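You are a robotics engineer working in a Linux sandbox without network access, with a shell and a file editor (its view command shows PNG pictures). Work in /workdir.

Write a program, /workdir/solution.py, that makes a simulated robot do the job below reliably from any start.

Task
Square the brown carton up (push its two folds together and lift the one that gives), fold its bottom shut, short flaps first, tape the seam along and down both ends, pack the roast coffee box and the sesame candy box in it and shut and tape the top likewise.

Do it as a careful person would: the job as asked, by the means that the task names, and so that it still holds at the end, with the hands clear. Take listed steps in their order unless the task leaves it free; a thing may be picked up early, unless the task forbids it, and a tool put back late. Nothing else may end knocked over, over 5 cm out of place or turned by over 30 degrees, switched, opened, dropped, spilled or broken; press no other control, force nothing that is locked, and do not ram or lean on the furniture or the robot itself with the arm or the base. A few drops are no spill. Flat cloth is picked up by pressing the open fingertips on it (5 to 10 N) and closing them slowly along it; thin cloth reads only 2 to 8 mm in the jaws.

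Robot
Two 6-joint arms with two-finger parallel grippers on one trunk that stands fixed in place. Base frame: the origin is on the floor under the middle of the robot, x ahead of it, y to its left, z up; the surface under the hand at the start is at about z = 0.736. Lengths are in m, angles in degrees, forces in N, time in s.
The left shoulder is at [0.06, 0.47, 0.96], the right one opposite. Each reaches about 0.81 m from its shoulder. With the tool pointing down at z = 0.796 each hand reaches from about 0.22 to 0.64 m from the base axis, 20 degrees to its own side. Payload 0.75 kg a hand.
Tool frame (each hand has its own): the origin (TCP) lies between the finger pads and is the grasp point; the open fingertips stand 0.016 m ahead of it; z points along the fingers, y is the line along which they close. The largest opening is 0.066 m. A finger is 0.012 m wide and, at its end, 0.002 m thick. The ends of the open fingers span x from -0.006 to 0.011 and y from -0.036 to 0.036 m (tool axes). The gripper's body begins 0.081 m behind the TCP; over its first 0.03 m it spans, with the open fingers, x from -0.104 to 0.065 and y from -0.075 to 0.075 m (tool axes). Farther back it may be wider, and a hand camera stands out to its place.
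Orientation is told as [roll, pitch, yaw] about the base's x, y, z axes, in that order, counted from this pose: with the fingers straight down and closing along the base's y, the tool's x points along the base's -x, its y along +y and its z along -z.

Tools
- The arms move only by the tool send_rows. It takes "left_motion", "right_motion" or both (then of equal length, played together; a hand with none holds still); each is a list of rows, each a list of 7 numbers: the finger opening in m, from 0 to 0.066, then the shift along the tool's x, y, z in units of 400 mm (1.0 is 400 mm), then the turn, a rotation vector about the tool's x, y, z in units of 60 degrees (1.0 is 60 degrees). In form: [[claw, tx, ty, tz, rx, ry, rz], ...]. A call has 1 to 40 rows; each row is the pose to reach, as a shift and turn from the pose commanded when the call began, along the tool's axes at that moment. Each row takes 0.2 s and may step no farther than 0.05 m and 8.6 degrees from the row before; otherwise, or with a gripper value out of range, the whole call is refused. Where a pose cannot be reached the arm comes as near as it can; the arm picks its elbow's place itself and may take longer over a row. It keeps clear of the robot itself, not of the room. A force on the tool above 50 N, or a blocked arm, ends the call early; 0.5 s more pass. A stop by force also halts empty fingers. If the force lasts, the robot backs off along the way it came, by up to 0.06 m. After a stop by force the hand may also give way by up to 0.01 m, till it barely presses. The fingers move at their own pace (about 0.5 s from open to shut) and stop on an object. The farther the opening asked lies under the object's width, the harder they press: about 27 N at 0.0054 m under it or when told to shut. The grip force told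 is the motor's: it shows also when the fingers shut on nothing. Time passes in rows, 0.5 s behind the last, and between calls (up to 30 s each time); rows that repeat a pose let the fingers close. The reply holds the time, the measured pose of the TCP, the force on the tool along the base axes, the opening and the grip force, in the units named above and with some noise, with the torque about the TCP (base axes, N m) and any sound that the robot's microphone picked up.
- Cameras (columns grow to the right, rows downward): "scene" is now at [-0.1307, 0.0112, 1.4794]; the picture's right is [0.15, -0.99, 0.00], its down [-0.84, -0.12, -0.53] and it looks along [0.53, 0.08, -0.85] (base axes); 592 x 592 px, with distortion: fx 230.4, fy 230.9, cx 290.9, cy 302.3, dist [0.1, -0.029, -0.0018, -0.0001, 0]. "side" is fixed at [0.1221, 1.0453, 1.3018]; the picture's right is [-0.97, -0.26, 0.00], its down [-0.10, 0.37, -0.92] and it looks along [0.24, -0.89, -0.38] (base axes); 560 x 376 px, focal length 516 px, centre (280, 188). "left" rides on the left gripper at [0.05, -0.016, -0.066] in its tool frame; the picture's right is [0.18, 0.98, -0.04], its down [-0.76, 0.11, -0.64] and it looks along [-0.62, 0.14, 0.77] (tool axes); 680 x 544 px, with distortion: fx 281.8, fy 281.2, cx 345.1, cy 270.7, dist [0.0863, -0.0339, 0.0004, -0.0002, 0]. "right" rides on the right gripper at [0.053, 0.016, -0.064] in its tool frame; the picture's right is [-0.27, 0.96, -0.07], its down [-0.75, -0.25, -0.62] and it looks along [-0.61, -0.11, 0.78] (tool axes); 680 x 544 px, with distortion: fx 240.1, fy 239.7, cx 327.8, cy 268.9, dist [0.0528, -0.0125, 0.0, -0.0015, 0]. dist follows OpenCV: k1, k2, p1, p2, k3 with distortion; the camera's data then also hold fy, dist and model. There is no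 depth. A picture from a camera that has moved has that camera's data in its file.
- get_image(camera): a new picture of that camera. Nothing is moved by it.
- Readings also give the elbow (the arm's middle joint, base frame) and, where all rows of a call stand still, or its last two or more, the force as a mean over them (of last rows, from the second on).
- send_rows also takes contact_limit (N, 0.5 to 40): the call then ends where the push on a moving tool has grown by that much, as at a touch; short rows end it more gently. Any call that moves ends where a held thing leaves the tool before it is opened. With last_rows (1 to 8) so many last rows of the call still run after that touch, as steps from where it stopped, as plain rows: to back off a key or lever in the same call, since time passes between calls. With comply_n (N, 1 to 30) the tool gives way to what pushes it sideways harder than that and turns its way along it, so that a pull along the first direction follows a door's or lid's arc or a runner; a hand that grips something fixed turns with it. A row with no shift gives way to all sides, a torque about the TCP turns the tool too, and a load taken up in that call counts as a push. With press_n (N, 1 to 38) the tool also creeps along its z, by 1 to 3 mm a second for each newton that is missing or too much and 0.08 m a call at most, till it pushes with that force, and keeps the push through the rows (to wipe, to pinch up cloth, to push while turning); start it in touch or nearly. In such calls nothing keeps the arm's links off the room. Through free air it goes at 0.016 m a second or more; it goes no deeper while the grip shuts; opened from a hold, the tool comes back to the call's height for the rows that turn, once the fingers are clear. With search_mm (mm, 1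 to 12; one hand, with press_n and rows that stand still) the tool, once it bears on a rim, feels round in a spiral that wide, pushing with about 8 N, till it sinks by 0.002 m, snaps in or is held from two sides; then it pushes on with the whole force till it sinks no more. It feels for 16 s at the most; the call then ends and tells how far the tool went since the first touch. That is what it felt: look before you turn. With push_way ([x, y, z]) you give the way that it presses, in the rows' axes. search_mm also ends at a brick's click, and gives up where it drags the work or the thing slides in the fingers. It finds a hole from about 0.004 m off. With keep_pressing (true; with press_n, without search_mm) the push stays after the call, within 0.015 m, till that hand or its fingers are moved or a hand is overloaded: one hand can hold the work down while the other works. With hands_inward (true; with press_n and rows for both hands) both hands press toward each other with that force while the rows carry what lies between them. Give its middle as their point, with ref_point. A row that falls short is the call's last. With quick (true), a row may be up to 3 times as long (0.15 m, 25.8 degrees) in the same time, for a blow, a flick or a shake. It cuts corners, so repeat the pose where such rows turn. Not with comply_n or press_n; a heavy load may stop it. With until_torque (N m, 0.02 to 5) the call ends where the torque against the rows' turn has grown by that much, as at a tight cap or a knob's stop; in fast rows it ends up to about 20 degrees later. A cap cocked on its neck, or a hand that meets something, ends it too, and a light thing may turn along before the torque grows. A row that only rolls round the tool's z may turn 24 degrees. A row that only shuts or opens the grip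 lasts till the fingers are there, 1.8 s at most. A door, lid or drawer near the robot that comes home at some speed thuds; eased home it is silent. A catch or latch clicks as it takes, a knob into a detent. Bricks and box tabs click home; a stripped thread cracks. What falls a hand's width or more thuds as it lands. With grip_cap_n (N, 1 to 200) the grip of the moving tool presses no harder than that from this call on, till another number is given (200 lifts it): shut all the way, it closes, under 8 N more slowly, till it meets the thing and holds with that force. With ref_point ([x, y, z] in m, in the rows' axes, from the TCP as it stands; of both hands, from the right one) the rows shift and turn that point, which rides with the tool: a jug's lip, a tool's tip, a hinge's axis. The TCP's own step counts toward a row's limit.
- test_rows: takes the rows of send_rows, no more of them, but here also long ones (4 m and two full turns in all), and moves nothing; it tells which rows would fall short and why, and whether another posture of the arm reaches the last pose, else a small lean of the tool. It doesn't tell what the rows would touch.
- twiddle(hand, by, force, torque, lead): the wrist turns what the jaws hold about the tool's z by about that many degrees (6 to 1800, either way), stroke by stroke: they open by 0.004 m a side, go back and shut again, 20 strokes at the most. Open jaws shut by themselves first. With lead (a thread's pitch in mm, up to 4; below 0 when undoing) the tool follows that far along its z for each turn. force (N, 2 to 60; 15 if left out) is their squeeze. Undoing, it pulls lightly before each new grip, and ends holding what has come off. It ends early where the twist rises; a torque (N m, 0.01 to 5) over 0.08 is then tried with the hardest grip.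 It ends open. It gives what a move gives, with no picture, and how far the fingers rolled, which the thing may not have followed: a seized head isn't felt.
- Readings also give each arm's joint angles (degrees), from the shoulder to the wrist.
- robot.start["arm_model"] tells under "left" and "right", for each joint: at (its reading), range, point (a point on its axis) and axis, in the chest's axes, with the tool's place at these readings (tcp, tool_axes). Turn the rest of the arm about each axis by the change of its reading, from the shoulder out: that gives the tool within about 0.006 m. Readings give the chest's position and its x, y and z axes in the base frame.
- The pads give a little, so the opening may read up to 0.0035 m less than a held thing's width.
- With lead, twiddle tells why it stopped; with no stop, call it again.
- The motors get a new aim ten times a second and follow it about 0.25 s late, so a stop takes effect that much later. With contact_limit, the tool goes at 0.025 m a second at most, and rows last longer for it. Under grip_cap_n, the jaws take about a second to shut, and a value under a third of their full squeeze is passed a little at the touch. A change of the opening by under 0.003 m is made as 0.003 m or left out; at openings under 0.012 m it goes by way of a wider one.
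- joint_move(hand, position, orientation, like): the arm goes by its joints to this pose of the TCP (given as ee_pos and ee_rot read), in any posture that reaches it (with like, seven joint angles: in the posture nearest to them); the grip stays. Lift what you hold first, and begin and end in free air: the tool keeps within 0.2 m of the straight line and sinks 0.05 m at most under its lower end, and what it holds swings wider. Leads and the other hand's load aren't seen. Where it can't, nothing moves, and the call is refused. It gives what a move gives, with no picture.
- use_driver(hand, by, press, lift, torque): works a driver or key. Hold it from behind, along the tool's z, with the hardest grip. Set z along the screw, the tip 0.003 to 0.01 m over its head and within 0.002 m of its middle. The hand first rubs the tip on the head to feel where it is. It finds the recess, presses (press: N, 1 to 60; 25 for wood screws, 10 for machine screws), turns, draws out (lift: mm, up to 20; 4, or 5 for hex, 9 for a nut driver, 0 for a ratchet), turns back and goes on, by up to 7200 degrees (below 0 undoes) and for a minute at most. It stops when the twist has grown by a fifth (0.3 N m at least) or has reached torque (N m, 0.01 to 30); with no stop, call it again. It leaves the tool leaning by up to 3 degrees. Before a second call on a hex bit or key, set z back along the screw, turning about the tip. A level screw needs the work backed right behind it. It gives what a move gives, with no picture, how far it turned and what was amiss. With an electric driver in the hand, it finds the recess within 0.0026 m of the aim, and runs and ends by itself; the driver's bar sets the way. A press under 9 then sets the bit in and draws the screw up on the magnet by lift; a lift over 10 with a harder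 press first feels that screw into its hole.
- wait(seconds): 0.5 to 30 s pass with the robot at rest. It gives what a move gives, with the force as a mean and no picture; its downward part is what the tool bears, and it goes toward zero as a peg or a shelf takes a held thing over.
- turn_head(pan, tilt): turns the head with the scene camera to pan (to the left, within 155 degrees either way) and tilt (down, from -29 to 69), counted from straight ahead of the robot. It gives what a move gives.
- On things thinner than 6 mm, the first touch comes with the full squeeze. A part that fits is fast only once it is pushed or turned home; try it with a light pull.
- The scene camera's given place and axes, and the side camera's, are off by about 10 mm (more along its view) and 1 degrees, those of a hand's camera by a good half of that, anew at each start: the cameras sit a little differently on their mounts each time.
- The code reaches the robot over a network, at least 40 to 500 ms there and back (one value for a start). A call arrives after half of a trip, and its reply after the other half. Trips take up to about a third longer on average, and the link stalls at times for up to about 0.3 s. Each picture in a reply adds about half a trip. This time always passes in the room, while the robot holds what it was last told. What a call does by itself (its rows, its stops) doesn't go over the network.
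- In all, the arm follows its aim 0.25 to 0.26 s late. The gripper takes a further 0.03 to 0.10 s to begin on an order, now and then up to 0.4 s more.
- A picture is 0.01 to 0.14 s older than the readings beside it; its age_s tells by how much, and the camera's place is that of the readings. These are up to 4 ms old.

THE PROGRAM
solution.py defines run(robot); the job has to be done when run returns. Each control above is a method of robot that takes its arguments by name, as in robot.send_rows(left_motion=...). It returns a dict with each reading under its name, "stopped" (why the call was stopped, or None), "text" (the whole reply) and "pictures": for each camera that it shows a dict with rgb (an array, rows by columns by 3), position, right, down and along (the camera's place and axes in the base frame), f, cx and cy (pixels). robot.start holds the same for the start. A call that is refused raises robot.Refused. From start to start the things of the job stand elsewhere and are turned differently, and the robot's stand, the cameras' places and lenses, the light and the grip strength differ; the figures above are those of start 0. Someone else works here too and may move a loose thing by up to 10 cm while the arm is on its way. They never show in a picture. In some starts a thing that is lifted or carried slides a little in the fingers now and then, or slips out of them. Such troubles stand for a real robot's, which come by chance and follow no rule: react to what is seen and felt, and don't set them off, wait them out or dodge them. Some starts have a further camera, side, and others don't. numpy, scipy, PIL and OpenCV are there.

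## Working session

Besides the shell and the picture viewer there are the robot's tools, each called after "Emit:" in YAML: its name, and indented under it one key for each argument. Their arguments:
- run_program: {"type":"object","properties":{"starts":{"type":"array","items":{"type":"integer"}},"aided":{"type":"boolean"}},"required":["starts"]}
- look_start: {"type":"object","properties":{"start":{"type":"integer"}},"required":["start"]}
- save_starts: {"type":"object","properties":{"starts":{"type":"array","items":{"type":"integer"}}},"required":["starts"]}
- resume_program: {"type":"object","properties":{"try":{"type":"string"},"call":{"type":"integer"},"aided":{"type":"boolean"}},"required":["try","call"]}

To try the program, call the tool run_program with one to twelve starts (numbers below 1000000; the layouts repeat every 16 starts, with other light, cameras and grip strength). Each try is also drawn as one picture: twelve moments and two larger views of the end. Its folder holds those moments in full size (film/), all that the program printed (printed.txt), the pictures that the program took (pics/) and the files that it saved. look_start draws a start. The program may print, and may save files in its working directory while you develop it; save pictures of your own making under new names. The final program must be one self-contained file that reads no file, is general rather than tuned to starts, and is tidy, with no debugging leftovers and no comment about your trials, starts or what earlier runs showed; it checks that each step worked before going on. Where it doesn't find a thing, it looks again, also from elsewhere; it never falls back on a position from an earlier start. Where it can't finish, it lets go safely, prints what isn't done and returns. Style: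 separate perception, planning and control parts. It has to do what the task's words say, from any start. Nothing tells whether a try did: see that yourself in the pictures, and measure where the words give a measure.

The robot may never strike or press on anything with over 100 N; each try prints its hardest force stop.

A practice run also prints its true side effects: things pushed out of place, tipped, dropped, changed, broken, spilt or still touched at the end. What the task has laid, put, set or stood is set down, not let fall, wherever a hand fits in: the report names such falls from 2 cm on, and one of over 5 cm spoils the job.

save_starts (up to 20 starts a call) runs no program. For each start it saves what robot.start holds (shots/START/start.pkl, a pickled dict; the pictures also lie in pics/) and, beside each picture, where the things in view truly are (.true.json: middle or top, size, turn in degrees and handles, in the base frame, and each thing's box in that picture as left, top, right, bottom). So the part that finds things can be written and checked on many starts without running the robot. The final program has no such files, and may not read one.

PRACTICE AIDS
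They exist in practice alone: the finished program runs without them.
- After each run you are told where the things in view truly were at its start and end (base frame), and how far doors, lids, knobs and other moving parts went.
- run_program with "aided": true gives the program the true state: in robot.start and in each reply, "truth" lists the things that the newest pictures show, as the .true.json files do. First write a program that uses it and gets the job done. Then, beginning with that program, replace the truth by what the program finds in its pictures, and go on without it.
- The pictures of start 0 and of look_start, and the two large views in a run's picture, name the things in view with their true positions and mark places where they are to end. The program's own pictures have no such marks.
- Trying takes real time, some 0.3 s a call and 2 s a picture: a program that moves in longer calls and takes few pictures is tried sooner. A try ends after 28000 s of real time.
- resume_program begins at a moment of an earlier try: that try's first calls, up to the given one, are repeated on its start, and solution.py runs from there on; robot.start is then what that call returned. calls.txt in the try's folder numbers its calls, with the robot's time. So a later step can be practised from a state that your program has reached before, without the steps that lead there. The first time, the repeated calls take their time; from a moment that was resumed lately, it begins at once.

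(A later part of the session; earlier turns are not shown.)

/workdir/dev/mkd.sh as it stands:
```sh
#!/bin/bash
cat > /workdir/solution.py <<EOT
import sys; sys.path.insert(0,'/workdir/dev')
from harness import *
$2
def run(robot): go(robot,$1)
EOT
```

```bash
cd /workdir && sed -n 660,960p src/h_job.py
```

```text
    def see_held_gun(self):
        base = find_held_gun(self.sight.look(self.right), self.right.pose @ inverse(self.gun_grip))
        require(base is not None, "the tape gun does not sit in the hand")
        self.hold_gun(inverse(base) @ self.right.pose)

    def return_gun(self):
        right, places = self.right, (self.gun_home @ about_hold(turn_z(turn)) for turn in (0, 5, -5, 10, -10))
        tools = ([raised(place @ self.gun_grip, height) for height in (0.05, 0.015, 0)] for place in places)
        way = next((way for way in tools if best_path(right.model, way, PARKED)), None)
        require(way, "the tape gun's place is out of reach")
        self.travel(right, *way)
        self.rig.steer(right.to(*way[1:]), most=3, speed=0.04)
        self.release_gun(way[-1] @ inverse(self.gun_grip))
        self.gun_home = None

    def restore_gun(self):
        """Sees to it that the gun lies where it is due: it is laid down there or, if it lies elsewhere, slid there."""
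        if self.gun_grip is not None:
            self.return_gun()
        for _ in range(7):
            if self.gun_home is None or close_to(self.see_gun(), self.gun_home, 0.018, 8):
                self.gun_home = None
                return
            self.slide_gun(self.gun_home)
            self.park(self.right)
        raise Failure("the tape gun is not back in its place")

    def lay_strip(self):
        """Lays one strip up the far end, along the seam and down the near end, and cuts it."""
        rig, left, right, rim = self.rig, self.left, self.right, self.carton.rim
        far, wall = rim[:3, 0], END + ROLLER_RADIUS

        def tool(along, height, tilt=0):
            return rolling(rim, along, height, tilt) @ self.gun_grip

        def roll(along, height, tilt, push):
            rig.move(right.to(tool(along, height, tilt), push=push), speed=0.035)

        def roller():
            return apply(inverse(rim) @ right.pose, right.cargo.nose)

        rig.steer(right.to(shift(*-0.08 * rim[:3, 1]) @ tool(0.145, -0.02), tool(0.14, -TAIL)), most=2, speed=0.08)
        rig.listen()
        roll(wall, -TAIL, 0, 0)
        for force in (6, 8, 10):
            roll(wall, -TAIL, 0, -force * far)
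            if "rip" in rig.listen():
                break
        else:
            raise Failure("the tape does not take")
        right.ease()
        roll(wall, -0.012, 6, -force * far)
        on_wall = roller()[0]
        for height in np.arange(-0.004, 0.03, 0.003):
            roll(wall - 0.004, height, 6, -force * far)
            if roller()[0] < on_wall - 0.009:
                break
        for height in max(height, roller()[2] - 0.002) + np.arange(0, 0.013, 0.003):
            roll(0.108, height, 6, -5 * far)
            if roller()[0] < on_wall - 0.014:
                break
        else:
            raise Failure("the roller is caught at the carton's edge")
        roll(0.095, ROLLER_RADIUS, 6, -4 * far - 4 * Z)
        roll(0.06, ROLLER_RADIUS, 5, -2 * far - 8 * Z)
        roll(0.02, ROLLER_RADIUS, 5, -2 * far - 12 * Z)
        require("rip" in rig.listen(), "the tape does not unwind")
        rig.move(left.to(push=0))
        rig.move(left.to(raised(left.aim, 0.03)))
        rig.move(left.to(shift(*0.07 * rim[:3, 1]) @ left.aim, beside_seam(rim, 0.025), grip=0))
        rig.move(left.to(beside_seam(rim, 0.005)), speed=0.06)
        rig.move(left.to(push=-25 * Z))
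        for along, tilt in ((-0.03, 25), (-0.08, 45), (-0.105, 58)):
            roll(along, ROLLER_RADIUS, tilt, -6 * Z)
        on_top = roller()[2]
        for along in np.arange(-0.111, -0.14, -0.003):
            roll(along, 0, 58, -6 * Z)
            if roller()[2] < on_top - 0.015:
                break
        roll(-wall, -0.02, 58, 4.5 * far)
        give = np.clip(wall + roller()[0], 0, 0.008)
        roll(give - wall, -0.032, 58, 6 * far)
        rig.listen()
        for tilt in (45, 40, 35, 30):
            roll(give - wall, -0.035, tilt, 4 * far)
            if "snap" in rig.listen():
                break
        else:
            raise Failure("the tape was not cut")
        away = tool(-0.15, 0.01 - TAIL, tilt), shift(*-0.04 * rim[:3, 1]) @ tool(-0.16, 0.04, tilt)
        rig.move(right.to(*away, push=0), speed=0.05)
        rig.move(left.to(push=0))
        rig.move(left.to(backed(left.aim, 0.1)))

    def hold_seam(self):
        """Sets the left hand astride the seam again."""
        self.let_go(self.left)
        rim = self.see_carton(self.carton, SHUT_SPREAD).rim
        self.travel(self.left, astride_seam(rim, 0.07), astride_seam(rim, 0), grip=OPEN)
        self.rig.steer(self.left.to(astride_seam(rim, 0), push=-8 * Z), most=3)
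        self.rig.move(self.left.to(push=-28 * Z))

    def tape(self):
        if not close_to(self.left.aim, astride_seam(self.carton.rim, 0), 0.03, 15):
            self.hold_seam()
        if self.gun_grip is None:
            self.restore_gun()
            self.lift_gun()
        self.bring_gun()
        self.lay_strip()
        try:
            self.attempt(self.restore_gun)
        except Failure:
            self.let_go(self.right)
        self.check_seal()

    def check_seal(self):
        """Looks at the seam and the near end from the head, and at the far end from the right hand."""
        right, rim = self.right, self.see_carton(self.carton, SHUT_SPREAD).rim
        seam = [(along, 0, CARD / 2) for along in np.linspace(-0.1, 0.1, 21)]
        near, far = ([(along, 0, -depth) for depth in np.linspace(0.008, 0.03, 6)] for along in (-END, END))
        view = self.views_of("carton")[0]
        require(taped_share(view, rim, seam) > 0.9, "the seam is not taped all along")
        require(taped_share(view, rim, near) > 0.8, "the near end is not taped")
        eyes = apply(rim, [(0.23, -0.13, 0.1), (0.21, -0.15, 0.09), (0.19, -0.17, 0.06)])
        require(any(taped_share(view, self.see_carton(self.carton, SHUT_SPREAD, right).rim, far) > 0.8
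                    for view in self.peer(right, eyes, apply(rim, far[-1]), -Z)), "the far end is not taped")
        self.park(right)

    # Packing

    def push_over_to_left(self):
        """Pushes the carton to where the left hand can lie level at its side."""
        rig, right, goal = self.rig, self.right, self.places.turning
        foot = raised(self.see_carton(self.carton, SHUT_SPREAD).middle, -HALF_TUBE)
        way = unit(foot[:3, 1] + goal[:3, 1]) * max(0.01, (goal - foot)[1, 3])
        goal = pose(foot[:3, 3] + way, goal[:3, :3])
        self.travel(right, clamping(foot, -1, 0, 0.12, 0.035), clamping(goal, -1, 0, 0.088), grip=OPEN)
        rig.move(right.to(clamping(foot, -1, 0, 0.088, 0.01), clamping(goal, -1, 0, 0.088)), speed=0.04)
        rig.move(right.to(clamping(goal, -1, 0, 0.088, 0.02)))
        self.see_carton(replace(self.carton, middle=raised(goal, HALF_TUBE)), SHUT_SPREAD)

    def turn_over(self):
        rig, left, right, goal = self.rig, self.left, self.right, self.places.turned
        hands = ((left, 1), (right, -1))
        stages = ((0, 0.115), (20, 0.15), (45, 0.162), (90, 0.155), (135, 0.162), (160, 0.15), (180, 0.11))

        def way(side):
            return [clamping(foot, side, *stage) for stage in stages] + [clamping(goal, side, 180, 0.105)]

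        self.push_over_to_left()
        foot = raised(self.carton.middle, -HALF_TUBE)
        for arm, side in hands:
            self.travel(arm, clamping(foot, side, 0, 0.12, 0.035), *way(side), grip=0.05 * (side > 0))
        expected, foot = foot, raised(self.see_carton(self.carton, SHUT_SPREAD).middle, -HALF_TUBE)
        require(close_to(foot, expected, 0.015, 6), "the carton was moved")
        rig.steer(*(arm.to(clamping(foot, side, 0, 0.092, 0.012)) for arm, side in hands), most=2)
        rig.move(*(arm.to(clamping(foot, side, 0, 0.092)) for arm, side in hands), speed=0.04)
        rig.move(*(arm.to(push=-10 * side * foot[:3, 1]) for arm, side in hands))
        rig.move(*(arm.to(*way(side)[:-1]) for arm, side in hands), speed=0.08)
        rig.move(*(arm.to(way(side)[-1], clamping(goal, side, 180, 0.086), push=-10 * side * goal[:3, 1])
                   for arm, side in hands), speed=0.03)
        rig.move(left.to(push=0), right.to(push=0))
        rig.move(*(arm.to(clamping(goal, side, 180, 0.09, 0.02), clamping(goal, side, 180, 0.15, 0.04))
                   for arm, side in hands), speed=0.06)
        self.see_carton(Carton(goal, lower=90), OPEN_SPREAD)

    def lower_box(self, along):
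        """Sets the held box crosswise in the carton and tells whether it went in; else it is taken out again."""
        rig, left, (box, grip) = self.rig, self.left, self.held_box
        entry = np.clip(along, 0, 0.02)

        def tool(along, height):
            return stowed(self.carton, box, along, height) @ grip

        self.travel(left, tool(entry, 0.2), tool(entry, 0.085), tool(along, 0))
        self.see_carton(self.carton, OPEN_SPREAD)
        try:
            for height in (0.18, 0.13, 0.085, 0.065, 0.035, 0.012, 0):
                rig.steer(left.to(tool(entry if height > 0.08 else along, height)), most=2, speed=0.07)
                if left.lag[2] < -0.016:
                    return False
            self.release_box(left)
            return True
        finally:
            way_out = (tool(entry, up) for up in (0.085, 0.19) if up > height)
            rig.move(left.to(backed(left.aim, 0.035), *way_out), speed=0.08)

    def pack(self, name):
        """Sets a box in the carton, at its near end or else beside what is in it."""
        if name not in self.boxes and self.see_packed(name):
            return
        self.see_box(name)
        if not self.grasps(self.left, name, PACKING_GRIPS):
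            self.set_aside(name)
        self.take_box(self.left, name, PACKING_GRIPS)
        along = -0.06
        for taken in self.packed.values():
            along = np.copysign(np.clip(0.083 - abs(taken), 0.016, 0.06), -taken)
        places = np.clip(along + np.sign(along) * np.array([0, -0.01, 0.015, 0.03]), -0.068, 0.068)
        require(any(map(self.lower_box, places)), f"the {name} does not go in")
        require(self.see_packed(name), f"the {name} is not in the carton")

    def see_packed(self, name):
        """Looks for a box in the carton from the left hand, from more than one side because the boxes are glossy."""
        middle = self.see_carton(self.carton, OPEN_SPREAD).middle
        eyes = apply(middle, [(0.05, 0.04, 0.28), (0, 0.11, 0.28), (-0.05, 0.05, 0.28)])
        for view in self.peer(self.left, eyes, middle[:3, 3], -middle[:3, 1]):
            along = find_packed(view, self.carton, name)
            if along is not None:
                self.packed[name] = along
                return True
        return False

    # Keeping order

    def tidy_up(self):
        """Slides the gun back by as much as it had to be slid before, and takes the hands away."""
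        if not close_to(self.gun_way_back, np.eye(4), 0.001, 1):
            self.gun_home, self.gun_way_back = self.gun @ self.gun_way_back, np.eye(4)
        self.park(self.left, self.right)
        self.restore_gun()

    def clear_hand(self, arm):
        """Sets down what the hand still holds, or else draws it back from what it touches."""
        arm.ease()
        self.rig.move(arm.to(arm.pose, push=0))
        if arm.holds and arm.cargo.weight:
            self.rig.move(arm.to(raised(arm.aim, 0.03)), speed=0.05)
            if self.held_box is None:
                return self.return_gun()
            box = self.held_box[0]
            places = parking_places(self.room, self.left.model, self.places, box, self.things())
            return self.put_box(arm, [box.base, *places])
        if arm.cargo.weight:
            self.held_box, self.gun_grip, arm.cargo = None, None, arm.NOTHING
        if arm.holds:
            self.rig.move(arm.to(grip=min(OPEN, arm.gap + 0.025)), hold=2)
        self.rig.move(arm.to(backed(arm.aim, 0.07)), speed=0.06, grip_cap_n=FULL_SQUEEZE)

    def let_go(self, *arms):
        for arm in arms:
            for _ in range(TRIES):
                with suppress(Failure):
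                    self.clear_hand(arm)
                if not arm.cargo.weight:
                    break
        for arm in arms:
            with suppress(Failure):
                self.park(arm)

    def attempt(self, step, *arguments):
        """Does a step; where it fails, the hands let go and begin it anew. Flaps that wait for their tape stay held."""
        for left in range(TRIES, 0, -1):
            try:
                return step(*arguments)
            except Failure as failure:
                if left == 1:
                    raise
                print(f"Trying again, because {failure}")
                self.let_go(*([self.right] if step == self.tape else self.rig.arms))
                require(self.held_box is None, "a box could not be set down")

    def steps(self):
        """What has to be done, in its order, with the step that does it and that step's arguments."""
        return {"find the carton": [self.calibrate],
                "find the other things": [self.choose_places],
                "set one box ready": [self.make_room],
                "set the other box ready": [self.make_room],
                "lay the carton out": [self.lay_out],
                "measure the work place": [self.calibrate_again],
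                "open the carton": [self.open_up],
                "stand it up": [self.stand_up],
                "square it": [self.square_up],
                "fold the bottom shut": [self.fold],
                "tape the bottom": [self.tape],
                "turn the carton over": [self.turn_over],
                "spread its top flaps": [lambda: self.splay(self.places.packing)],
                "pack the roast coffee box": [self.pack, "roast coffee box"],
                "pack the sesame candy box": [self.pack, "sesame candy box"],
                "fold the top shut": [self.fold],
                "tape the top": [self.tape],
                "put the tape gun back": [self.tidy_up]}


def run(robot):
    job = Job(robot)
    undone = job.steps()
    try:
        for what, step in job.steps().items():
            job.attempt(*step)
            del undone[what]
    except Exception as trouble:
        print(f"Giving up, because {trouble}. Not done: {'; '.join(undone)}.")
        job.let_go(*job.rig.arms)
    else:
        print("The carton is packed, shut and taped.")
```

```bash
cd /workdir && dev/mkd.sh "resume='094_start67/open',last='square',show=True" "drop_at('stand_up','left.to(*way)',0.35)" && cat solution.py && cat src/g_control.py
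```

```text
import sys; sys.path.insert(0,'/workdir/dev')
from harness import *
drop_at('stand_up','left.to(*way)',0.35)
def run(robot): go(robot,resume='094_start67/open',last='square',show=True)


# ----------------------------------------------------------------------------
# Control: the soft joints are led ahead by what their load and friction take
# ----------------------------------------------------------------------------

@dataclass
class Move:
    arm: "Arm"
    poses: list
    grip: float
    push: np.ndarray


@dataclass
class Cargo:
    """What a hand carries, in its tool frame: its bulk, its upper side, its weight, and where it presses."""

    spheres: np.ndarray
    top: tuple = (0, 0, 0)
    weight: float = 0.0
    middle: tuple = (0, 0, 0)
    nose: tuple = (0, 0, 0)


class Arm:
    """What an arm reads, where it is meant to be, and what it has been told so as to get there."""

    GIVE = np.array([0.9, 0.3, 0.3, 1.1, 0.5, 4.0])
    SAG = np.array([0.75, 0.165, 0.2, 0.8, 0.35, 2.5])
    FRICTION = np.array([0.25, 0.06, 0.28, 0.15, 0.1, 0.37])
    LOAD_FRICTION = np.array([0.1, 0.107, 0.11, 0.15, 0.05, 0.0])
    NOTHING = Cargo(np.zeros((0, 4)))
    EMPTY_GAP = 0.0012

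    def __init__(self, name, start):
        self.name = name
        self.told = self.model = Kinematics(name, start)
        self.cargo = self.NOTHING
        self.read(start)
        self.grip = min(self.gap, OPEN)
        self.stay()

    def read(self, reply):
        self.q = np.delete(reply[self.name + "_joint angles"], 2)
        self.gap = reply[self.name + "_finger_gap"]

    def stopped(self):
        """After a stop the robot orders about what holds the arm where it is; later rows count from there."""
        order = self.q - self.SAG * self.told.weight_torques(self.q)
        self.sent, self.adrift = self.told.tool(order), True
        return order

    def stay(self):
        self.aim_q, self.order_q = self.q, self.stopped()
        self.push, self.bias, self.way = np.zeros(3), np.zeros(6), np.zeros(6)

    @property
    def pose(self):
        return self.model.tool(self.q)

    @property
    def aim(self):
        return self.model.tool(self.aim_q)

    @property
    def lag(self):
        return (self.aim - self.pose)[:3, 3]

    @property
    def holds(self):
        return self.grip == 0 and self.gap > self.EMPTY_GAP

    def spheres(self, q):
        links = self.model.links(q)
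        carried = np.c_[apply(links[4], self.cargo.spheres[:, :3]), self.cargo.spheres[:, 3]]
        return np.r_[arm_spheres(links, self.grip), carried]

    def to(self, *poses, grip=None, push=None):
        """A move through these poses; the opening and the force to push with stay unless given."""
        return Move(self, list(poses) or [self.aim], self.grip if grip is None else grip,
                    self.push if push is None else push * np.ones(3))

    def lead(self, q, push):
        """Sets the joint angles to order so that the arm comes to rest at q, pushing."""
        jacobian = self.told.jacobian(q)
        self.way = np.clip(self.way + (q - self.aim_q + self.SAG * ((push - self.push) @ jacobian[:3])) / 0.15, -1, 1)
        axes, weight = self.told.tool(q)[:3, :3], -self.cargo.weight * Z
        torque = np.cross(axes @ self.cargo.middle, weight) - np.cross(axes @ self.cargo.nose, push)
        load = self.told.weight_torques(q) + np.r_[weight - push, torque] @ jacobian
        self.aim_q, self.push = q, push
        self.order_q = q - self.SAG * load + (self.FRICTION + self.LOAD_FRICTION * abs(load)) * self.way + self.bias

    def force_of(self, bias):
        return np.linalg.lstsq(self.told.jacobian(self.q)[:3].T, bias / self.GIVE, rcond=None)[0]

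    def insist(self, most):
        """Leads further by what the joints fell short, up to so many newtons."""
        bias = self.bias + 0.8 * (self.aim_q - self.q)
        self.bias = bias * min(1, most / (norm(self.force_of(bias)) + 1e-9))

    def ease(self, keep_force=False):
        self.push = self.push + keep_force * self.force_of(self.bias)
        self.bias = np.zeros(6)


class Rig:
    """Both arms and the cameras."""

    MOST_ROWS = 40

    def __init__(self, robot):
        self.robot = robot
        self.left, self.right = self.arms = [Arm(name, robot.start) for name in HANDS]
        self.heard = ""

    def other(self, arm):
        return self.right if arm is self.left else self.left

    def call(self, name, **arguments):
        reply = getattr(self.robot, name)(**arguments)
        self.heard += " " + str(reply.get("heard") or "")
        if "left_ee_pos" in reply:
            for arm in self.arms:
                arm.read(reply)
        return reply

    def halt(self, reason, moving):
        """After a stop the arms that moved stay where they are, and the other one takes up its hold again."""
        for arm in self.arms:
            if arm in moving or arm.name + " hand" in reason:
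                arm.stay()
        if self.send(self.resumed({})):
            for arm in self.arms:
                arm.stay()
        raise Stopped(reason)

    def listen(self):
        """What has been heard since the last time of asking."""
        heard, self.heard = self.heard, ""
        return heard

    def picture(self, camera):
        return self.call("get_image", camera=camera)["pictures"][camera]

    def wait(self, seconds):
        self.call("wait", seconds=seconds)

    def anchor(self, arm):
        """Gives the arm its order anew as an absolute one, so that later rows count from a known pose."""
        tool = arm.told.tool(arm.order_q)
        with suppress(self.robot.Refused):
            reply = self.call("joint_move", hand=arm.name, position=tool[:3, 3].tolist(),
                              orientation=told_angles(tool).tolist(), like=np.insert(arm.order_q, 2, 0).tolist())
            arm.sent, arm.adrift = tool, False
            if reply["stopped"]:
                self.halt(reply["stopped"], [arm])

    def send(self, orders, **options):
        """Sends each arm its list of (pose, opening), and tells why the robot stopped, if it did."""
        motions = {}
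        for arm, rows in orders.items():
            steps = [(inverse(arm.sent) @ tool, grip) for tool, grip in rows]
            motions[arm.name + "_motion"] = [
                np.r_[grip, step[:3, 3] / 0.4, rotation_between(np.eye(4), step) / 60].tolist() for step, grip in steps]
        try:
            reply = self.call("send_rows", **motions, **options)
        except self.robot.Refused as refusal:
            for arm in orders:
                arm.aim_q = arm.order_q = arm.q
            raise Stopped(str(refusal)) from refusal
        for arm, rows in orders.items():
            arm.sent, arm.grip = rows[-1]
        if "out of reach" in reply["text"] and not reply["stopped"]:
            for arm in orders:
                arm.stay()
            raise FellShort("a pose was out of reach")
        return reply["stopped"]

    def perform(self, orders, **options):
        """Sends lists of any length. A stop because open or empty fingers came off something is passed over."""
        while any(orders.values()):
            holding = [arm for arm, rows in orders.items() if arm.holds and rows[-1][1] == 0]
            stop = self.send({arm: rows[:self.MOST_ROWS] for arm, rows in orders.items()}, **options)
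            parted = re.search(r"row (\d+).*held thing left", stop or "")
            if not stop:
                orders = {arm: rows[self.MOST_ROWS:] for arm, rows in orders.items()}
            elif parted and all(self.other(arm).name + " hand" in stop for arm in holding):
                orders, options = self.resumed({arm: rows[int(parted[1]) - 1:] for arm, rows in orders.items()}), {}
            else:
                self.halt(stop, orders)

    def resumed(self, orders):
        """What is left of stopped orders, with a lead-in from where both hands have come to rest."""
        orders = {arm: orders.get(arm) or [(arm.sent, arm.grip)] for arm in self.arms}
        for arm in self.arms:
            arm.stopped()
        count = max(steps_between(arm.sent, rows[0][0], 0.03, 6) for arm, rows in orders.items())
        return {arm: [(blend(arm.sent, rows[0][0], step / count), rows[0][1]) for step in range(1, count)]
                + padded(rows, max(map(len, orders.values()))) for arm, rows in orders.items()}

    def play(self, tracks, **options):
        """Leads each arm through its list of (joint angles, opening, push), all of one length."""
        orders = {arm: [] for arm in tracks}
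        for points in zip(*tracks.values()):
            starts = [arm.order_q for arm in tracks]
            for arm, (q, _, push) in zip(tracks, points):
                arm.lead(q, push)
            count = max(rows_between(arm.told, start, arm.order_q) for arm, start in zip(tracks, starts))
            for arm, start, (_, grip, _) in zip(tracks, starts, points):
                orders[arm] += [(arm.told.tool(q), grip) for q in np.linspace(start, arm.order_q, count + 1)[1:]]
        self.perform(orders, **options)

    def move(self, *moves, speed=0.1, turn=25, hold=0, **options):
        """Takes the hands together along straight lines; hold adds rows at the end, for the fingers."""
        legs = max(len(move.poses) for move in moves)
        ways = [padded([move.arm.aim] + move.poses, legs + 1) for move in moves]
        counts = [max(steps_between(way[leg], way[leg + 1], speed * ROW_TIME, turn * ROW_TIME) for way in ways)
                  for leg in range(legs)]
        ramp = max(1, *(int(norm(move.push - move.arm.push) / 3) for move in moves))
        tracks = {}
        for move, way in zip(moves, ways):
            arm = move.arm
            path = follow(arm.model, arm.aim_q, way, counts)
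            if path is None:
                raise Failure(f"the {arm.name} hand cannot reach {way[-1][:3, 3].round(2)}")
            tracks[arm] = [(q, move.grip, arm.push + (move.push - arm.push) * min(1, row / ramp))
                           for row, q in enumerate(padded(path, max(len(path), ramp) + hold), 1)]
        self.play(tracks, **options)

    def steer(self, *moves, most=8, again=0, speed=0.05):
        """Like move, but makes up after each pose for what the hands were pushed aside."""
        legs = max(len(move.poses) for move in moves) + again
        for leg in range(legs):
            self.move(*(replace(move, poses=[padded(move.poses, legs)[leg]]) for move in moves), speed=speed)
            for move in moves:
                move.arm.insist(most)

    def reach_down(self, arm, tool):
        """Takes open fingers round a thing, feeling whether they come down on it."""
        for short in (0.012, 0):
            self.move(arm.to(backed(tool, short)), speed=0.05, contact_limit=35)
            if norm(arm.lag) > 0.009:
                raise Stopped("the fingers came down on something")

    def hoist(self, arm, height):
        """Lifts a load; an arm that is stretched too far to bear it draws it nearer first."""
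        homeward = shift(*0.03 * unit((arm.model.shoulder - arm.aim[:3, 3]) * (1, 1, 0)))
        self.move(arm.to(raised(arm.aim, 0.025)), speed=0.05)
        for _ in range(4):
            if arm.lag[2] > 0.009:
                self.move(arm.to(homeward @ arm.aim), speed=0.05)
        self.move(arm.to(raised(arm.aim, height - 0.025)), speed=0.05)

    def swing(self, arm, path, grip=None):
        """Takes one arm through a list of joint angles, with a pause at each so that it cuts no corner."""
        self.play({arm: [(q, arm.grip if grip is None else grip, np.zeros(3)) for q in np.repeat(path, 2, axis=0)]})
        if arm.adrift:
            self.anchor(arm)


class Sight:
    """Takes pictures and turns them into views, with the cameras where the calibration puts them."""

    def __init__(self, rig):
        self.rig, self.scene_camera = rig, None
        self.whites = {name: [] for name in ("scene", *HANDS)}

    def shot(self, arm=None):
        name = arm.name if arm else "scene"
        picture = self.rig.picture(name)
        camera, q = told_camera(picture), None
        if arm:
            q = arm.told.nearest(camera @ inverse(arm.told.mount), arm.q)
            q = arm.q if q is None else q
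            camera = arm.model.camera(q)
        elif self.scene_camera is not None:
            camera = self.scene_camera
        whites = self.whites[name]
        view = View(picture, camera, np.median(whites, axis=0) if len(whites) > 2 else None)
        whites.append(view.white)
        view.hide(np.vstack([arm_spheres(each.model.links(each.q), each.gap) for each in self.rig.arms]))
        return name, q, view

    def look(self, *arms):
        """Views from the head and from these hands."""
        self.rig.wait(0.5)
        return [self.shot(arm)[2] for arm in (None, *arms)]
```

Emit:
resume_program:
  try: "094_start67"
  call: 150
  aided: true

```text
start 67: the program ran to its end; ended at 354 s after 70 calls; force stops 0; side effects: gift carton back is still touched; picture: runs/104_start67/film.png
truly, at the start (base frame, m): brown carton middle [0.497, 0.006, 0.736], turned -99.0 degrees; roast coffee box middle [0.394, 0.18, 0.766], turned 160.0 degrees; brown carton inside top [0.453, 0.013, 0.813], turned -99.0 degrees; sesame candy box middle [0.571, 0.158, 0.755], turned 174.0 degrees; brown carton back bottom flap middle [0.386, -0.128, 0.745], turned to 0.0 degrees (shut 90.0, open 0.0); brown carton back wall middle [0.473, -0.142, 0.745], turned to 178.0 degrees (shut 90.0, open 0.0); brown carton front bottom flap middle [0.41, 0.02, 0.736], turned to 0.0 degrees (shut 90.0, open 0.0); brown carton left bottom flap middle [0.419, 0.054, 0.742], turned to 0.0 degrees (shut 90.0, open 0.0); brown carton left wall middle [0.503, 0.041, 0.742], turned to 2.0 degrees (shut 90.0, open 0.0); brown carton back top flap middle [0.561, -0.156, 0.745], turned to 0.0 degrees (shut 90.0, open 0.0); brown carton front top flap middle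 [0.585, -0.008, 0.736], turned to 0.0 degrees (shut 90.0, open 0.0); brown carton left top flap middle [0.587, 0.027, 0.742], turned to 0.0 degrees (shut 90.0, open 0.0)
truly, at the end (base frame, m): brown carton middle [0.443, 0.108, 0.736], turned -118.0 degrees; roast coffee box middle [0.499, 0.532, 0.766], turned -171.0 degrees; brown carton inside top [0.403, 0.129, 0.813], turned -118.0 degrees; sesame candy box middle [0.375, 0.4, 0.755], turned 168.0 degrees; brown carton right wall middle [0.403, 0.035, 0.808], turned to 112.5 degrees (shut 90.0, open 0.0); brown carton left wall middle [0.509, 0.232, 0.806], turned to 112.5 degrees (shut 90.0, open 0.0); brown carton right top flap middle [0.478, -0.005, 0.808], turned to -0.1 degrees (shut 90.0, open 0.0); brown carton right bottom flap middle [0.328, 0.075, 0.808], turned to -0.1 degrees (shut 90.0, open 0.0); brown carton left top flap middle [0.584, 0.191, 0.806], turned to 0.0 degrees (shut 90.0, open 0.0); brown carton back wall middle [0.47, 0.159, 0.878], turned to 67.5 degrees (shut 90.0, open 0.0); brown carton left bottom flap middle [0.435, 0.273, 0.806], turned to -1.1 degrees (shut 90.0, open 0.0); brown carton back top flap middle [0.548, 0.117, 0.878], turned to 0.1 degrees (shut 90.0, open 0.0); brown carton back bottom flap middle [0.392, 0.201, 0.879], turned to -0.9 degrees (shut 90.0, open 0.0); brown carton front top flap middle [0.521, 0.066, 0.737], turned to 1.0 degrees (shut 90.0, open 0.0); brown carton front bottom flap middle [0.365, 0.15, 0.737], turned to 1.0 degrees (shut 90.0, open 0.0); paper paste jar middle [0.894, 0.567, 0.771], turned -124.0 degrees
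truly, parts that move: brown carton back bottom flap turns from 90 (shut) to 0 (open) degrees: 0 at the start, -0.9 to 0 on the way, -0.9 at the end; brown carton back wall turns from 90 (shut) to 0 (open) degrees: 178 at the start, 63.1 to 178 on the way, 67.5 at the end; brown carton front bottom flap turns from 90 (shut) to 0 (open) degrees: 0 at the start, 0 to 1.1 on the way, 1 at the end; brown carton left bottom flap turns from 90 (shut) to 0 (open) degrees: 0 at the start, -1.1 to 1.7 on the way, -1.1 at the end; brown carton left wall turns from 90 (shut) to 0 (open) degrees: 2 at the start, 2 to 116.9 on the way, 112.5 at the end; brown carton back top flap turns from 90 (shut) to 0 (open) degrees: 0 at the start, 0 to 0.1 on the way, 0.1 at the end; brown carton front top flap turns from 90 (shut) to 0 (open) degrees: 0 at the start, 0 to 1 on the way, 1 at the end; brown carton left top flap turns from 90 (shut) to 0 (open) degrees: 0 at the start, 0 to 0 on the way, 0 at the end
resumed dq [np.float64(0.0), np.float64(0.0)]
DROPPED 159
159 Trying again, because dropped for a test
168 see_carton [stand_up:413] [0.401 0.001 0.781] h-117.7 tilt90 c40 [1 1 4 0] err [ 1 -1  0] |  sup [0.03, 0.4, 0.42, 1.0] 1.8s
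170 see_carton [open_again:396<stand_up:416] [0.401 0.002 0.78 ] h-117.6 tilt90 c40 [1 1 4 0] err [ 1 -1  0] |  sup [0.99] 0.1s
180 see_carton [lift_fold:374<open_again:406<stand_up:416] [0.431 0.062 0.805] h-118.5 tilt90 c102 [0 0 0 0] err [ 1 -3  0][ 1 -3  0][ 0 -3  0][ 0 -3  1] | bbf=-1 btf=0 bw=78 fbf=1 ftf=1 lbf=-1 ltf=0 lw=102 rbf=-0 rtf=-0 rw=102 sup [0.97, 0.28, 0.21, 0.84] 1.2s
180 Trying again, because the left hand cannot reach [0.32 0.05 0.99]
188 see_carton [stand_up:413] [0.437 0.086 0.79 ] h-116.7 tilt90 c51 [ 0  0  6 -3] err [0 0 0] |  sup [0.07, 0.31, 0.29, 0.18, 0.99] 1.9s
190 see_carton [open_again:396<stand_up:416] [0.437 0.086 0.79 ] h-116.6 tilt90 c51 [ 0  0  6 -3] err [0 0 0] |  sup [0.99] 0.1s
200 see_carton [lift_fold:374<open_again:406<stand_up:416] [0.457 0.122 0.8  ] h-117.6 tilt90 c114 [0 0 0 0] err [ 2 -3  0][ 2 -3  0][ 2 -2  0][ 2 -1  0] | bbf=-1 btf=0 bw=66 fbf=1 ftf=1 lbf=-1 ltf=0 lw=114 rbf=-0 rtf=-0 rw=114 sup [0.99, 0.11, 0.41, 0.67] 1.2s
200 Trying again, because the left hand cannot reach [0.32 0.05 0.99]
208 see_carton [stand_up:413] [0.446 0.113 0.799] h-117.0 tilt90 c63 [ 0 -1  7 -5] err [-2 -1  0] | lbf=-1 sup [0.05, 0.28, 0.28, 0.15, 0.98] 1.9s
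210 see_carton [open_again:396<stand_up:416] [0.446 0.113 0.799] h-116.9 tilt90 c63 [ 0 -1  7 -5] err [-2 -1  0] | lbf=-1 sup [0.98] 0.1s
220 see_carton [lift_fold:374<open_again:406<stand_up:416] [0.464 0.137 0.801] h-117.8 tilt90 c113 [0 0 0 0] err [ 1 -2  0][ 2 -3  0][ 1 -2  1][ 1 -3  1] | bbf=-1 btf=0 bw=68 fbf=1 ftf=1 lbf=-1 ltf=0 lw=112 rbf=-0 rtf=-0 rw=112 sup [0.96, 0.1, 0.43, 0.7] 1.1s
FAIL stand Failure('the left hand cannot reach [0.32 0.05 0.99]') 220 [915, 428, 138, 21]
```

```bash
cd /workdir && cat src/f_poses.py
```

```text
# ----------------------------------------------------------------------------
# Planning: where the hands go. On the standing carton x points to its far end, y to its left
# ----------------------------------------------------------------------------

TIP = 0.016
WORK_HEADING = -25.0
TAIL = 0.043
LEAST_MERIT = -11
GUN_GRIP = frame(GUN_HOLD, (sin(42), 0, -cos(42)), x=X)
GUN_SLIDING_GRIPS = [frame(GUN_HOLD + (along, 0, 0.006), (sin(lean), 0, -cos(lean)), x=way * X)
                     for along, lean in ((-0.012, 0), (-0.012, 25), (-0.07, 0), (-0.09, -20), (-0.07, 40))
                     for way in (-1, 1)]
PACKING_GRIPS = [(-0.01, 7, 0)]
SHIFTING_GRIPS = list(product((0, -0.025, 0.025), (0, 15, 30, 45, 55), (0, -8, 8)))


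def raised(matrix, height):
    return shift(z=height) @ matrix


def backed(tool, distance):
    return tool @ shift(z=-distance)


def fingertips(position, z, x):
    return frame(position, z, x=x) @ shift(-0.0025, 0, -TIP)


def flat_middle(base):
    return base @ shift(WIDTH / 2)


def flat_edge(base, side, along):
    """A place on the flat carton's outline, with y pointing outward; side is that way's angle from the right fold."""
    reach = HALF_TUBE if side % 180 else (LENGTH + WIDTH) / 2
    return flat_middle(base) @ turn_z(side - 90) @ shift(along, reach, 0.003 if side else 0.008)


def at_edge(edge, way, along, outward, out=0.0):
    """Shut fingertips beside an edge, just over the bench; the hand leans so far along the edge and away from it."""
    return leaning(edge, (0, out + 0.003, 0.001 + 0.007 * sin(along)), way * along, outward, x=way * X)


def at_left_fold(base, out=0.0, height=0.003, lean=44):
    return base @ fingertips((-LENGTH / 2 - 0.0016 - out, 0, height), (sin(lean), 0, -cos(lean)), -Y)


def at_right_fold(base, corner, out=0.0, lean=38):
    along, height = LENGTH / 2 + WIDTH * cos(corner) + 0.0016 + out, 0.0028 + (WIDTH + 0.0025) * sin(corner)
    return base @ fingertips((along, 0, height), (-sin(lean), 0, -cos(lean)), -Y)


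def round_right_fold(base, corner, gap):
    """Fingers with this gap astride the right fold, the lower one's tip on the wall beneath it."""
    wall = np.clip(corner, 45, 90)
    offset = gap * sin(45) * np.array([0.5 + cos(wall), 0, sin(wall) - 0.5])
    return at_right_fold(base @ shift(*-offset), corner, lean=45)


def pinching(carton, end, lean, along=0.01, height=0.103):
    """The hold on an upright short flap: end is -1 for the near one, and the hand leans toward the left wall."""
    return carton.end_wall(end) @ frame((0, along, height), (0, -sin(lean), -cos(lean)), x=-Y)


def leaning(rim, point, far, left, x=-Y):
    """Fingertips at a point over the carton, the hand leaning so far toward its far end and its left side."""
    return rim @ fingertips(point, (-sin(far) / cos(far), -sin(left) / cos(left), -1), x)


def on_flap(angle, radius, off):
    """How far inward and upward of its hinge a point off a flap's outer face lies."""
    return radius * sin(angle) - off * cos(angle), radius * cos(angle) + off * sin(angle)


def on_near_flap(rim, angle, radius, gap=0.064):
    """The left hand's far fingertip on the near flap; its other one ends up outside the wall."""
    inward, up = on_flap(angle, radius, 0.003)
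    return leaning(rim, (inward - 0.112, 0.018, up - CARD), -26, 8) @ shift(y=gap / 2 + 0.001)


def on_far_flap(rim, angle, radius):
    inward, up = on_flap(angle, radius, 0.003)
    return leaning(rim, (0.112 - inward, -0.005, up - CARD), min(26, angle / 2 + 5), -18) @ shift(y=OPEN / 2)


def on_short_flaps(rim):
    """The open right hand holds the near flap down with one fingertip and the far one with the other finger's side."""
    return leaning(rim, (-0.048, -0.016, -0.008), 24, -14) @ shift(y=-OPEN / 2)


def by_corner(rim, angle, lag=0, gap=CARD):
    """The left hand's hold on the left flap's near corner; opened, it can roll back on its outer fingertip."""
    face = rim @ shift(y=SIDE - CARD / 2) @ turn_x(angle) @ shift(-0.1, CARD / 2, 0.057)
    return face @ turn_x(-lag) @ frame((0, -gap / 2, 0.01), (sin(50), 0, -cos(50)), x=-X)


def by_edge(rim, side, angle):
    """The hold on the free edge of a long flap for the hand on that side."""
    hinge, lean = rim @ shift(-side * 0.04, side * (SIDE - CARD / 2)) @ turn_x(side * angle), 24 if side > 0 else -6
    return hinge @ frame((0, 0, 0.06), (sin(lean), 0, -cos(lean)), x=-X)


def on_right_flap(rim, angle, radius=0.058):
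    inward, up = on_flap(angle, radius, 0.003)
    return leaning(rim, (0.005, inward - 0.077, up), 8, -np.clip(90 - angle, 38, 72), x=-X)


def on_left_flap(rim, height):
    return leaning(rim, (-0.078, 0.026, height + 0.005), -30, 24, x=-X)


def astride_seam(rim, height):
    return leaning(rim, (-0.06, 0, height + 0.005), -35, 0, x=-X)


def beside_seam(rim, height):
    return leaning(rim, (-0.02, 0.06, height), -30, 38, x=-X)


def rolling(rim, along, height, tilt):
    """The gun's pose with its roller at a point over the seam; its handle tilts toward the near end."""
    return rim @ frame((along, 0, height), -Y, x=sin(tilt) * X - cos(tilt) * Z) @ shift(*-ROLLER)


def clamping(foot, side, turn, height, out=0.0):
    """Fingertips on the long walls: the left pair turns the carton about the right ones."""
    if side < 0:
        return foot @ frame((0, -SIDE - out, height - 0.003), Y, x=-Z) @ turn_y(28) @ shift(0.003, 0, -TIP)
    return foot @ shift(z=height) @ turn_y(turn) @ frame((0, SIDE + out, 0), -Y, x=-X) @ shift(-0.001, 0, -TIP)


def box_grip(size, along, tilt, lean):
    """The tool's pose on a box, across its width; it tilts toward the box's x axis."""
    return shift(along, 0, size[2] - 0.008) @ turn_x(lean) @ frame((0, 0, 0), (-sin(tilt), 0, -cos(tilt)), x=X)


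def stowed(carton, box, along, height):
    """The pose of a box crosswise over the carton's floor; toward an end it leans, for the hand to fit in."""
    lean = 420 * (np.clip(along, -0.018, 0.018) - along)
    floor = 2 * CARD - HALF_SHUT + box.size[1] / 2 * abs(sin(lean))
    return carton.middle @ shift(along, min(0.008, height / 8), floor + height) @ turn_y(lean) @ turn_z(90)


def low_spheres(model, tool):
    """The room that an arm takes up while its hand works close over the bench."""
    return arm_spheres(model.links(model.nearest(tool, PARKED)), 0.0)


class Places:
    """Where the carton is worked on: within easy reach of both hands, well on the bench and clear of the gun."""

    def __init__(self, room, right_model, gun):
        def grazing(base):
            spheres = low_spheres(right_model, at_right_fold(base, 2, 0.015))
            return max(0, (spheres[:, 3] + 0.015 - cuboid_distances(spheres[:, :3], gun_bulk(gun))).max())

        x = 0.385 if Plan.at(room.inside, (0.385, -0.04))[0] > 0.09 else 0.398
        self.opening = min((placed((x + 0.017, y, room.bench, -100)) for y in (0.04, 0.055, 0.07, 0.085)), key=grazing)
        self.squaring, self.sealing, self.turned, self.packing = (
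            placed((x, y, room.bench, WORK_HEADING)) for y in (-0.02, -0.06, -0.01, 0.06))
        self.turning = placed((x + 0.016, -0.015, room.bench, -14))


def gun_places(model, base, grip, margin):
    """Poses of the lying gun, from the nearest on, at which a grip keeps clear of the deck and the joints' ends."""
    for turn in (0, 5, -5, 10, -10, 16, -16, 24, -24):
        place = base @ about_hold(turn_z(turn))
        lack = DECK_EDGE + 0.018 - apply(place, GUN_HOLD - 0.177 * X)[0]
        place = shift(lack + 0.015 if lack > 0 else 0) @ place
        path = best_path(model, [raised(place @ grip, 0.1), place @ grip], PARKED)
        if path and min(map(model.margin, path)) > margin:
            yield place


def gun_stroke(model, clearances, start, goal):
    """How a hand slides the lying gun by its handle, all or part of its way: (grip, its pose after it), or None."""
    for share, grip in product((1, 0.6, 0.3), GUN_SLIDING_GRIPS):
        first, last = start @ grip, blend(start @ grip, goal @ grip, share)
        path = best_path(model, [raised(first, 0.1), first, last, raised(last, 0.08)], PARKED)
        if path and all(model.margin(q) > 4 and q[2] > 22 and elbow_room(model, q) > 0 and
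                        clearances(arm_spheres(model.links(q), OPEN)[FINGER_SPHERES:]).min() > 0 for q in path):
            return grip, last @ inverse(grip)
    return None


def on_gun(model, base, height):
    """Shut fingertips over the lying gun's hub, the hand leaning toward its shoulder."""
    hub = apply(base, ROLL + (-0.02, 0, TAPE_WIDTH / 2))
    return leaning(placed((*hub, atan2(*(model.shoulder - hub)[1::-1]))), (0, 0, height + 0.005), 36, 0, x=X)


def edge_stance(model, room, things, edges):
    """The best stance, as (merit, the arguments of at_edge), in which a hand can go along with an edge."""
    best = (-np.inf, None)
    for stance in product((1, -1), (0, 20, 38), (25, 42, 5, -12)):
        merit = -0.05 * abs(stance[2] - 25) - 0.03 * stance[1]
        tools = [at_edge(edge, *stance, out=0.008) for edge in edges]
        path = merit > best[0] and best_path(model, [raised(tools[0], 0.07), *tools, raised(tools[-1], 0.05)], PARKED)
        if path and all(q[2] > 25 and abs(q[4]) > 12 and model.margin(q) > 6 for q in path):
            spheres = np.array([arm_spheres(model.links(q), 0.0) for q in path])
            fingers, rest = (part.reshape(-1, 4) for part in np.split(spheres, [FINGER_SPHERES], axis=1))
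            gap = min(room.clearances(rest, things).min(), Plan.at(room.clear, fingers).min(),
                      Plan.at(room.inside, edges[0][:3, 3])[0] - 0.01,
                      (cuboid_distances(fingers[:, :3], things) - fingers[:, 3]).min())
            best = max(best, (merit + 400 * min(gap - 0.008, 0), stance), key=lambda pair: pair[0])
    return best


def flat_way(start, way, turn):
    """The flat carton's poses as it is shifted and turned about its middle."""
    return [shift(*way * min(1, 1.5 * share)) @ flat_middle(start) @ turn_z(turn * share) @ shift(-WIDTH / 2)
            for share in np.linspace(0, 1, 4)]


def sliding_plan(models, room, things, start, goal):
    """How the hands slide the flat carton between them, all or part of its way: (edges, stance) for each."""
    way, turn = (flat_middle(goal) - flat_middle(start))[:3, 3], wrap(heading(goal) - heading(start))
    sides = sorted((0, 90, 180, 270), key=lambda side: -sin(heading(start) + side + turn / 4))[:2]
    best, plan = LEAST_MERIT, None
    shares = (1, 1), (1, 0.5), (0.5, 0.25)
    for (shifted, turned), side, along in product(shares, sides, (0, -0.04, 0.04, -0.07, 0.07)):
        if best > -2 - 4 * (1 - turned):
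            break
        bases = flat_way(start, way * shifted, turn * turned)
        ways = [[flat_edge(base, side + flip, along * cos(flip)) for base in bases] for flip in (0, 180)]
        merits, stances = zip(*(edge_stance(model, room, things, edges) for model, edges in zip(models.values(), ways)))
        if min(merits) - 4 * (1 - turned) > best:
            best, plan = min(merits) - 4 * (1 - turned), dict(zip(models, zip(ways, stances)))
    return plan


def pushing_plan(models, room, things, start, goal):
    """How one hand pushes the flat carton a little nearer to its goal."""
    way = (flat_middle(goal) - flat_middle(start))[:3, 3]
    outward = {side: flat_edge(start, side, 0)[:3, 1] for side in (0, 90, 180, 270)}
    for side, (hand, model) in product(sorted(outward, key=lambda side: outward[side] @ way)[:2], models.items()):
        push = outward[side] * np.clip(outward[side] @ way, -0.08, -0.02)
        edges = [flat_edge(base, side, 0) for base in flat_way(start, push, 0)]
        merit, stance = edge_stance(model, room, things, edges)
        if merit > LEAST_MERIT:
            return {hand: (edges, stance)}
    return None


def parking_places(room, left_model, places, box, others, one_more=False):
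    """Poses for a box, beside the work places and pointing at the left shoulder; the roomiest come first."""
    def roominess(base):
        solids = replace(box, base=base).shape()
        rim = apply(base, [(along, across, 0.02) for along in (-0.065, 0, 0.065) for across in (-0.03, 0.03)])
        gaps = [Plan.at(room.inside, rim).min() + 0.015, Plan.at(room.clear, rim).min() - 0.04,
                (cuboid_distances(busy[:, :3], solids) - busy[:, 3]).min(),
                cuboid_distances(rim, others).min() - 0.03, cuboid_distances(rim, carton).min() - 0.06]
        stretch = max(0, norm(base[:2, 3] - left_model.shoulder[:2]) - 0.54)
        return min(*gaps, 0.035) - 0.01 * base[0, 3] - 0.3 * stretch

    def left_over(base):
        apart = (np.abs(apply(inverse(base), bases[:, :3, 3]))[:, :2] - (0.155, 0.086)).max(axis=1)
        return np.minimum(scores, apart).max()

    low_hands = at_left_fold(places.opening, 0.03), clamping(places.turning, 1, 180, 0.08, 0.03)
    busy = np.vstack([low_spheres(left_model, tool) for tool in low_hands])
    carton = Carton(raised(places.packing, HALF_SHUT), lower=90).shape()
    bases = np.array([placed((x, y, room.bench, atan2(left_model.shoulder[1] - y, left_model.shoulder[0] - x)))
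                      for x, y in product(np.arange(0.29, 0.63, 0.015), np.arange(0.27, 0.56, 0.015))])
    scores = np.array([roominess(base) for base in bases])
    ranks = np.minimum(scores, [left_over(base) for base in bases]) + 0.1 * scores if one_more else scores
    return [bases[index] for index in np.argsort(-ranks) if scores[index] > -0.012]


def relay_places(room, left_model, box, others):
    """Poses for a box, between the arms, at which the left hand can take it."""
    def clearances(spheres):
        return room.clearances(spheres, others)

    for x, y, turn in product(np.arange(0.32, 0.52, 0.04), np.arange(0.16, -0.05, -0.04), (0, -30, 30, -60, 60, 90)):
        base = placed((x, y, room.bench, turn + atan2(left_model.shoulder[1] - y, left_model.shoulder[0] - x)))
        rim = apply(base, [(along, across, 0.005) for along in (-0.065, 0, 0.065) for across in (-0.03, 0.03)])
        gap = min(Plan.at(room.inside, rim).min(), Plan.at(room.clear, rim).min(), cuboid_distances(rim, others).min())
        if gap > 0.015 and box_grasps(left_model, replace(box, base=base), clearances, PACKING_GRIPS):
            yield from (base, base @ turn_z(180))


def box_grasps(model, box, clearances, grips):
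    """Ways to take a box, as (merit, the box with its x axis toward the hand's tilt, grip); the best come first."""
    grasps = []
    for turn, (along, tilt, lean) in product((0, 180), grips):
        turned, grip = replace(box, base=box.base @ turn_z(turn)), box_grip(box.size, along, tilt, lean)
        tool = turned.base @ grip
        path = best_path(model, [backed(tool, 0.09), tool, raised(tool, 0.04)], PARKED)
        if path and min(q[2] for q in path) > 22:
            gap = min(clearances(arm_spheres(model.links(q), OPEN)).min() for q in path)
            awkward = 0.1 * abs(tilt - 15) + abs(lean) + 100 * abs(along) + 0.03 * abs(path[-1][5])
            if gap > -0.008:
                grasps.append((600 * min(gap, 0.012) - awkward, turned, grip))
    return sorted(grasps, key=lambda grasp: -grasp[0])
```

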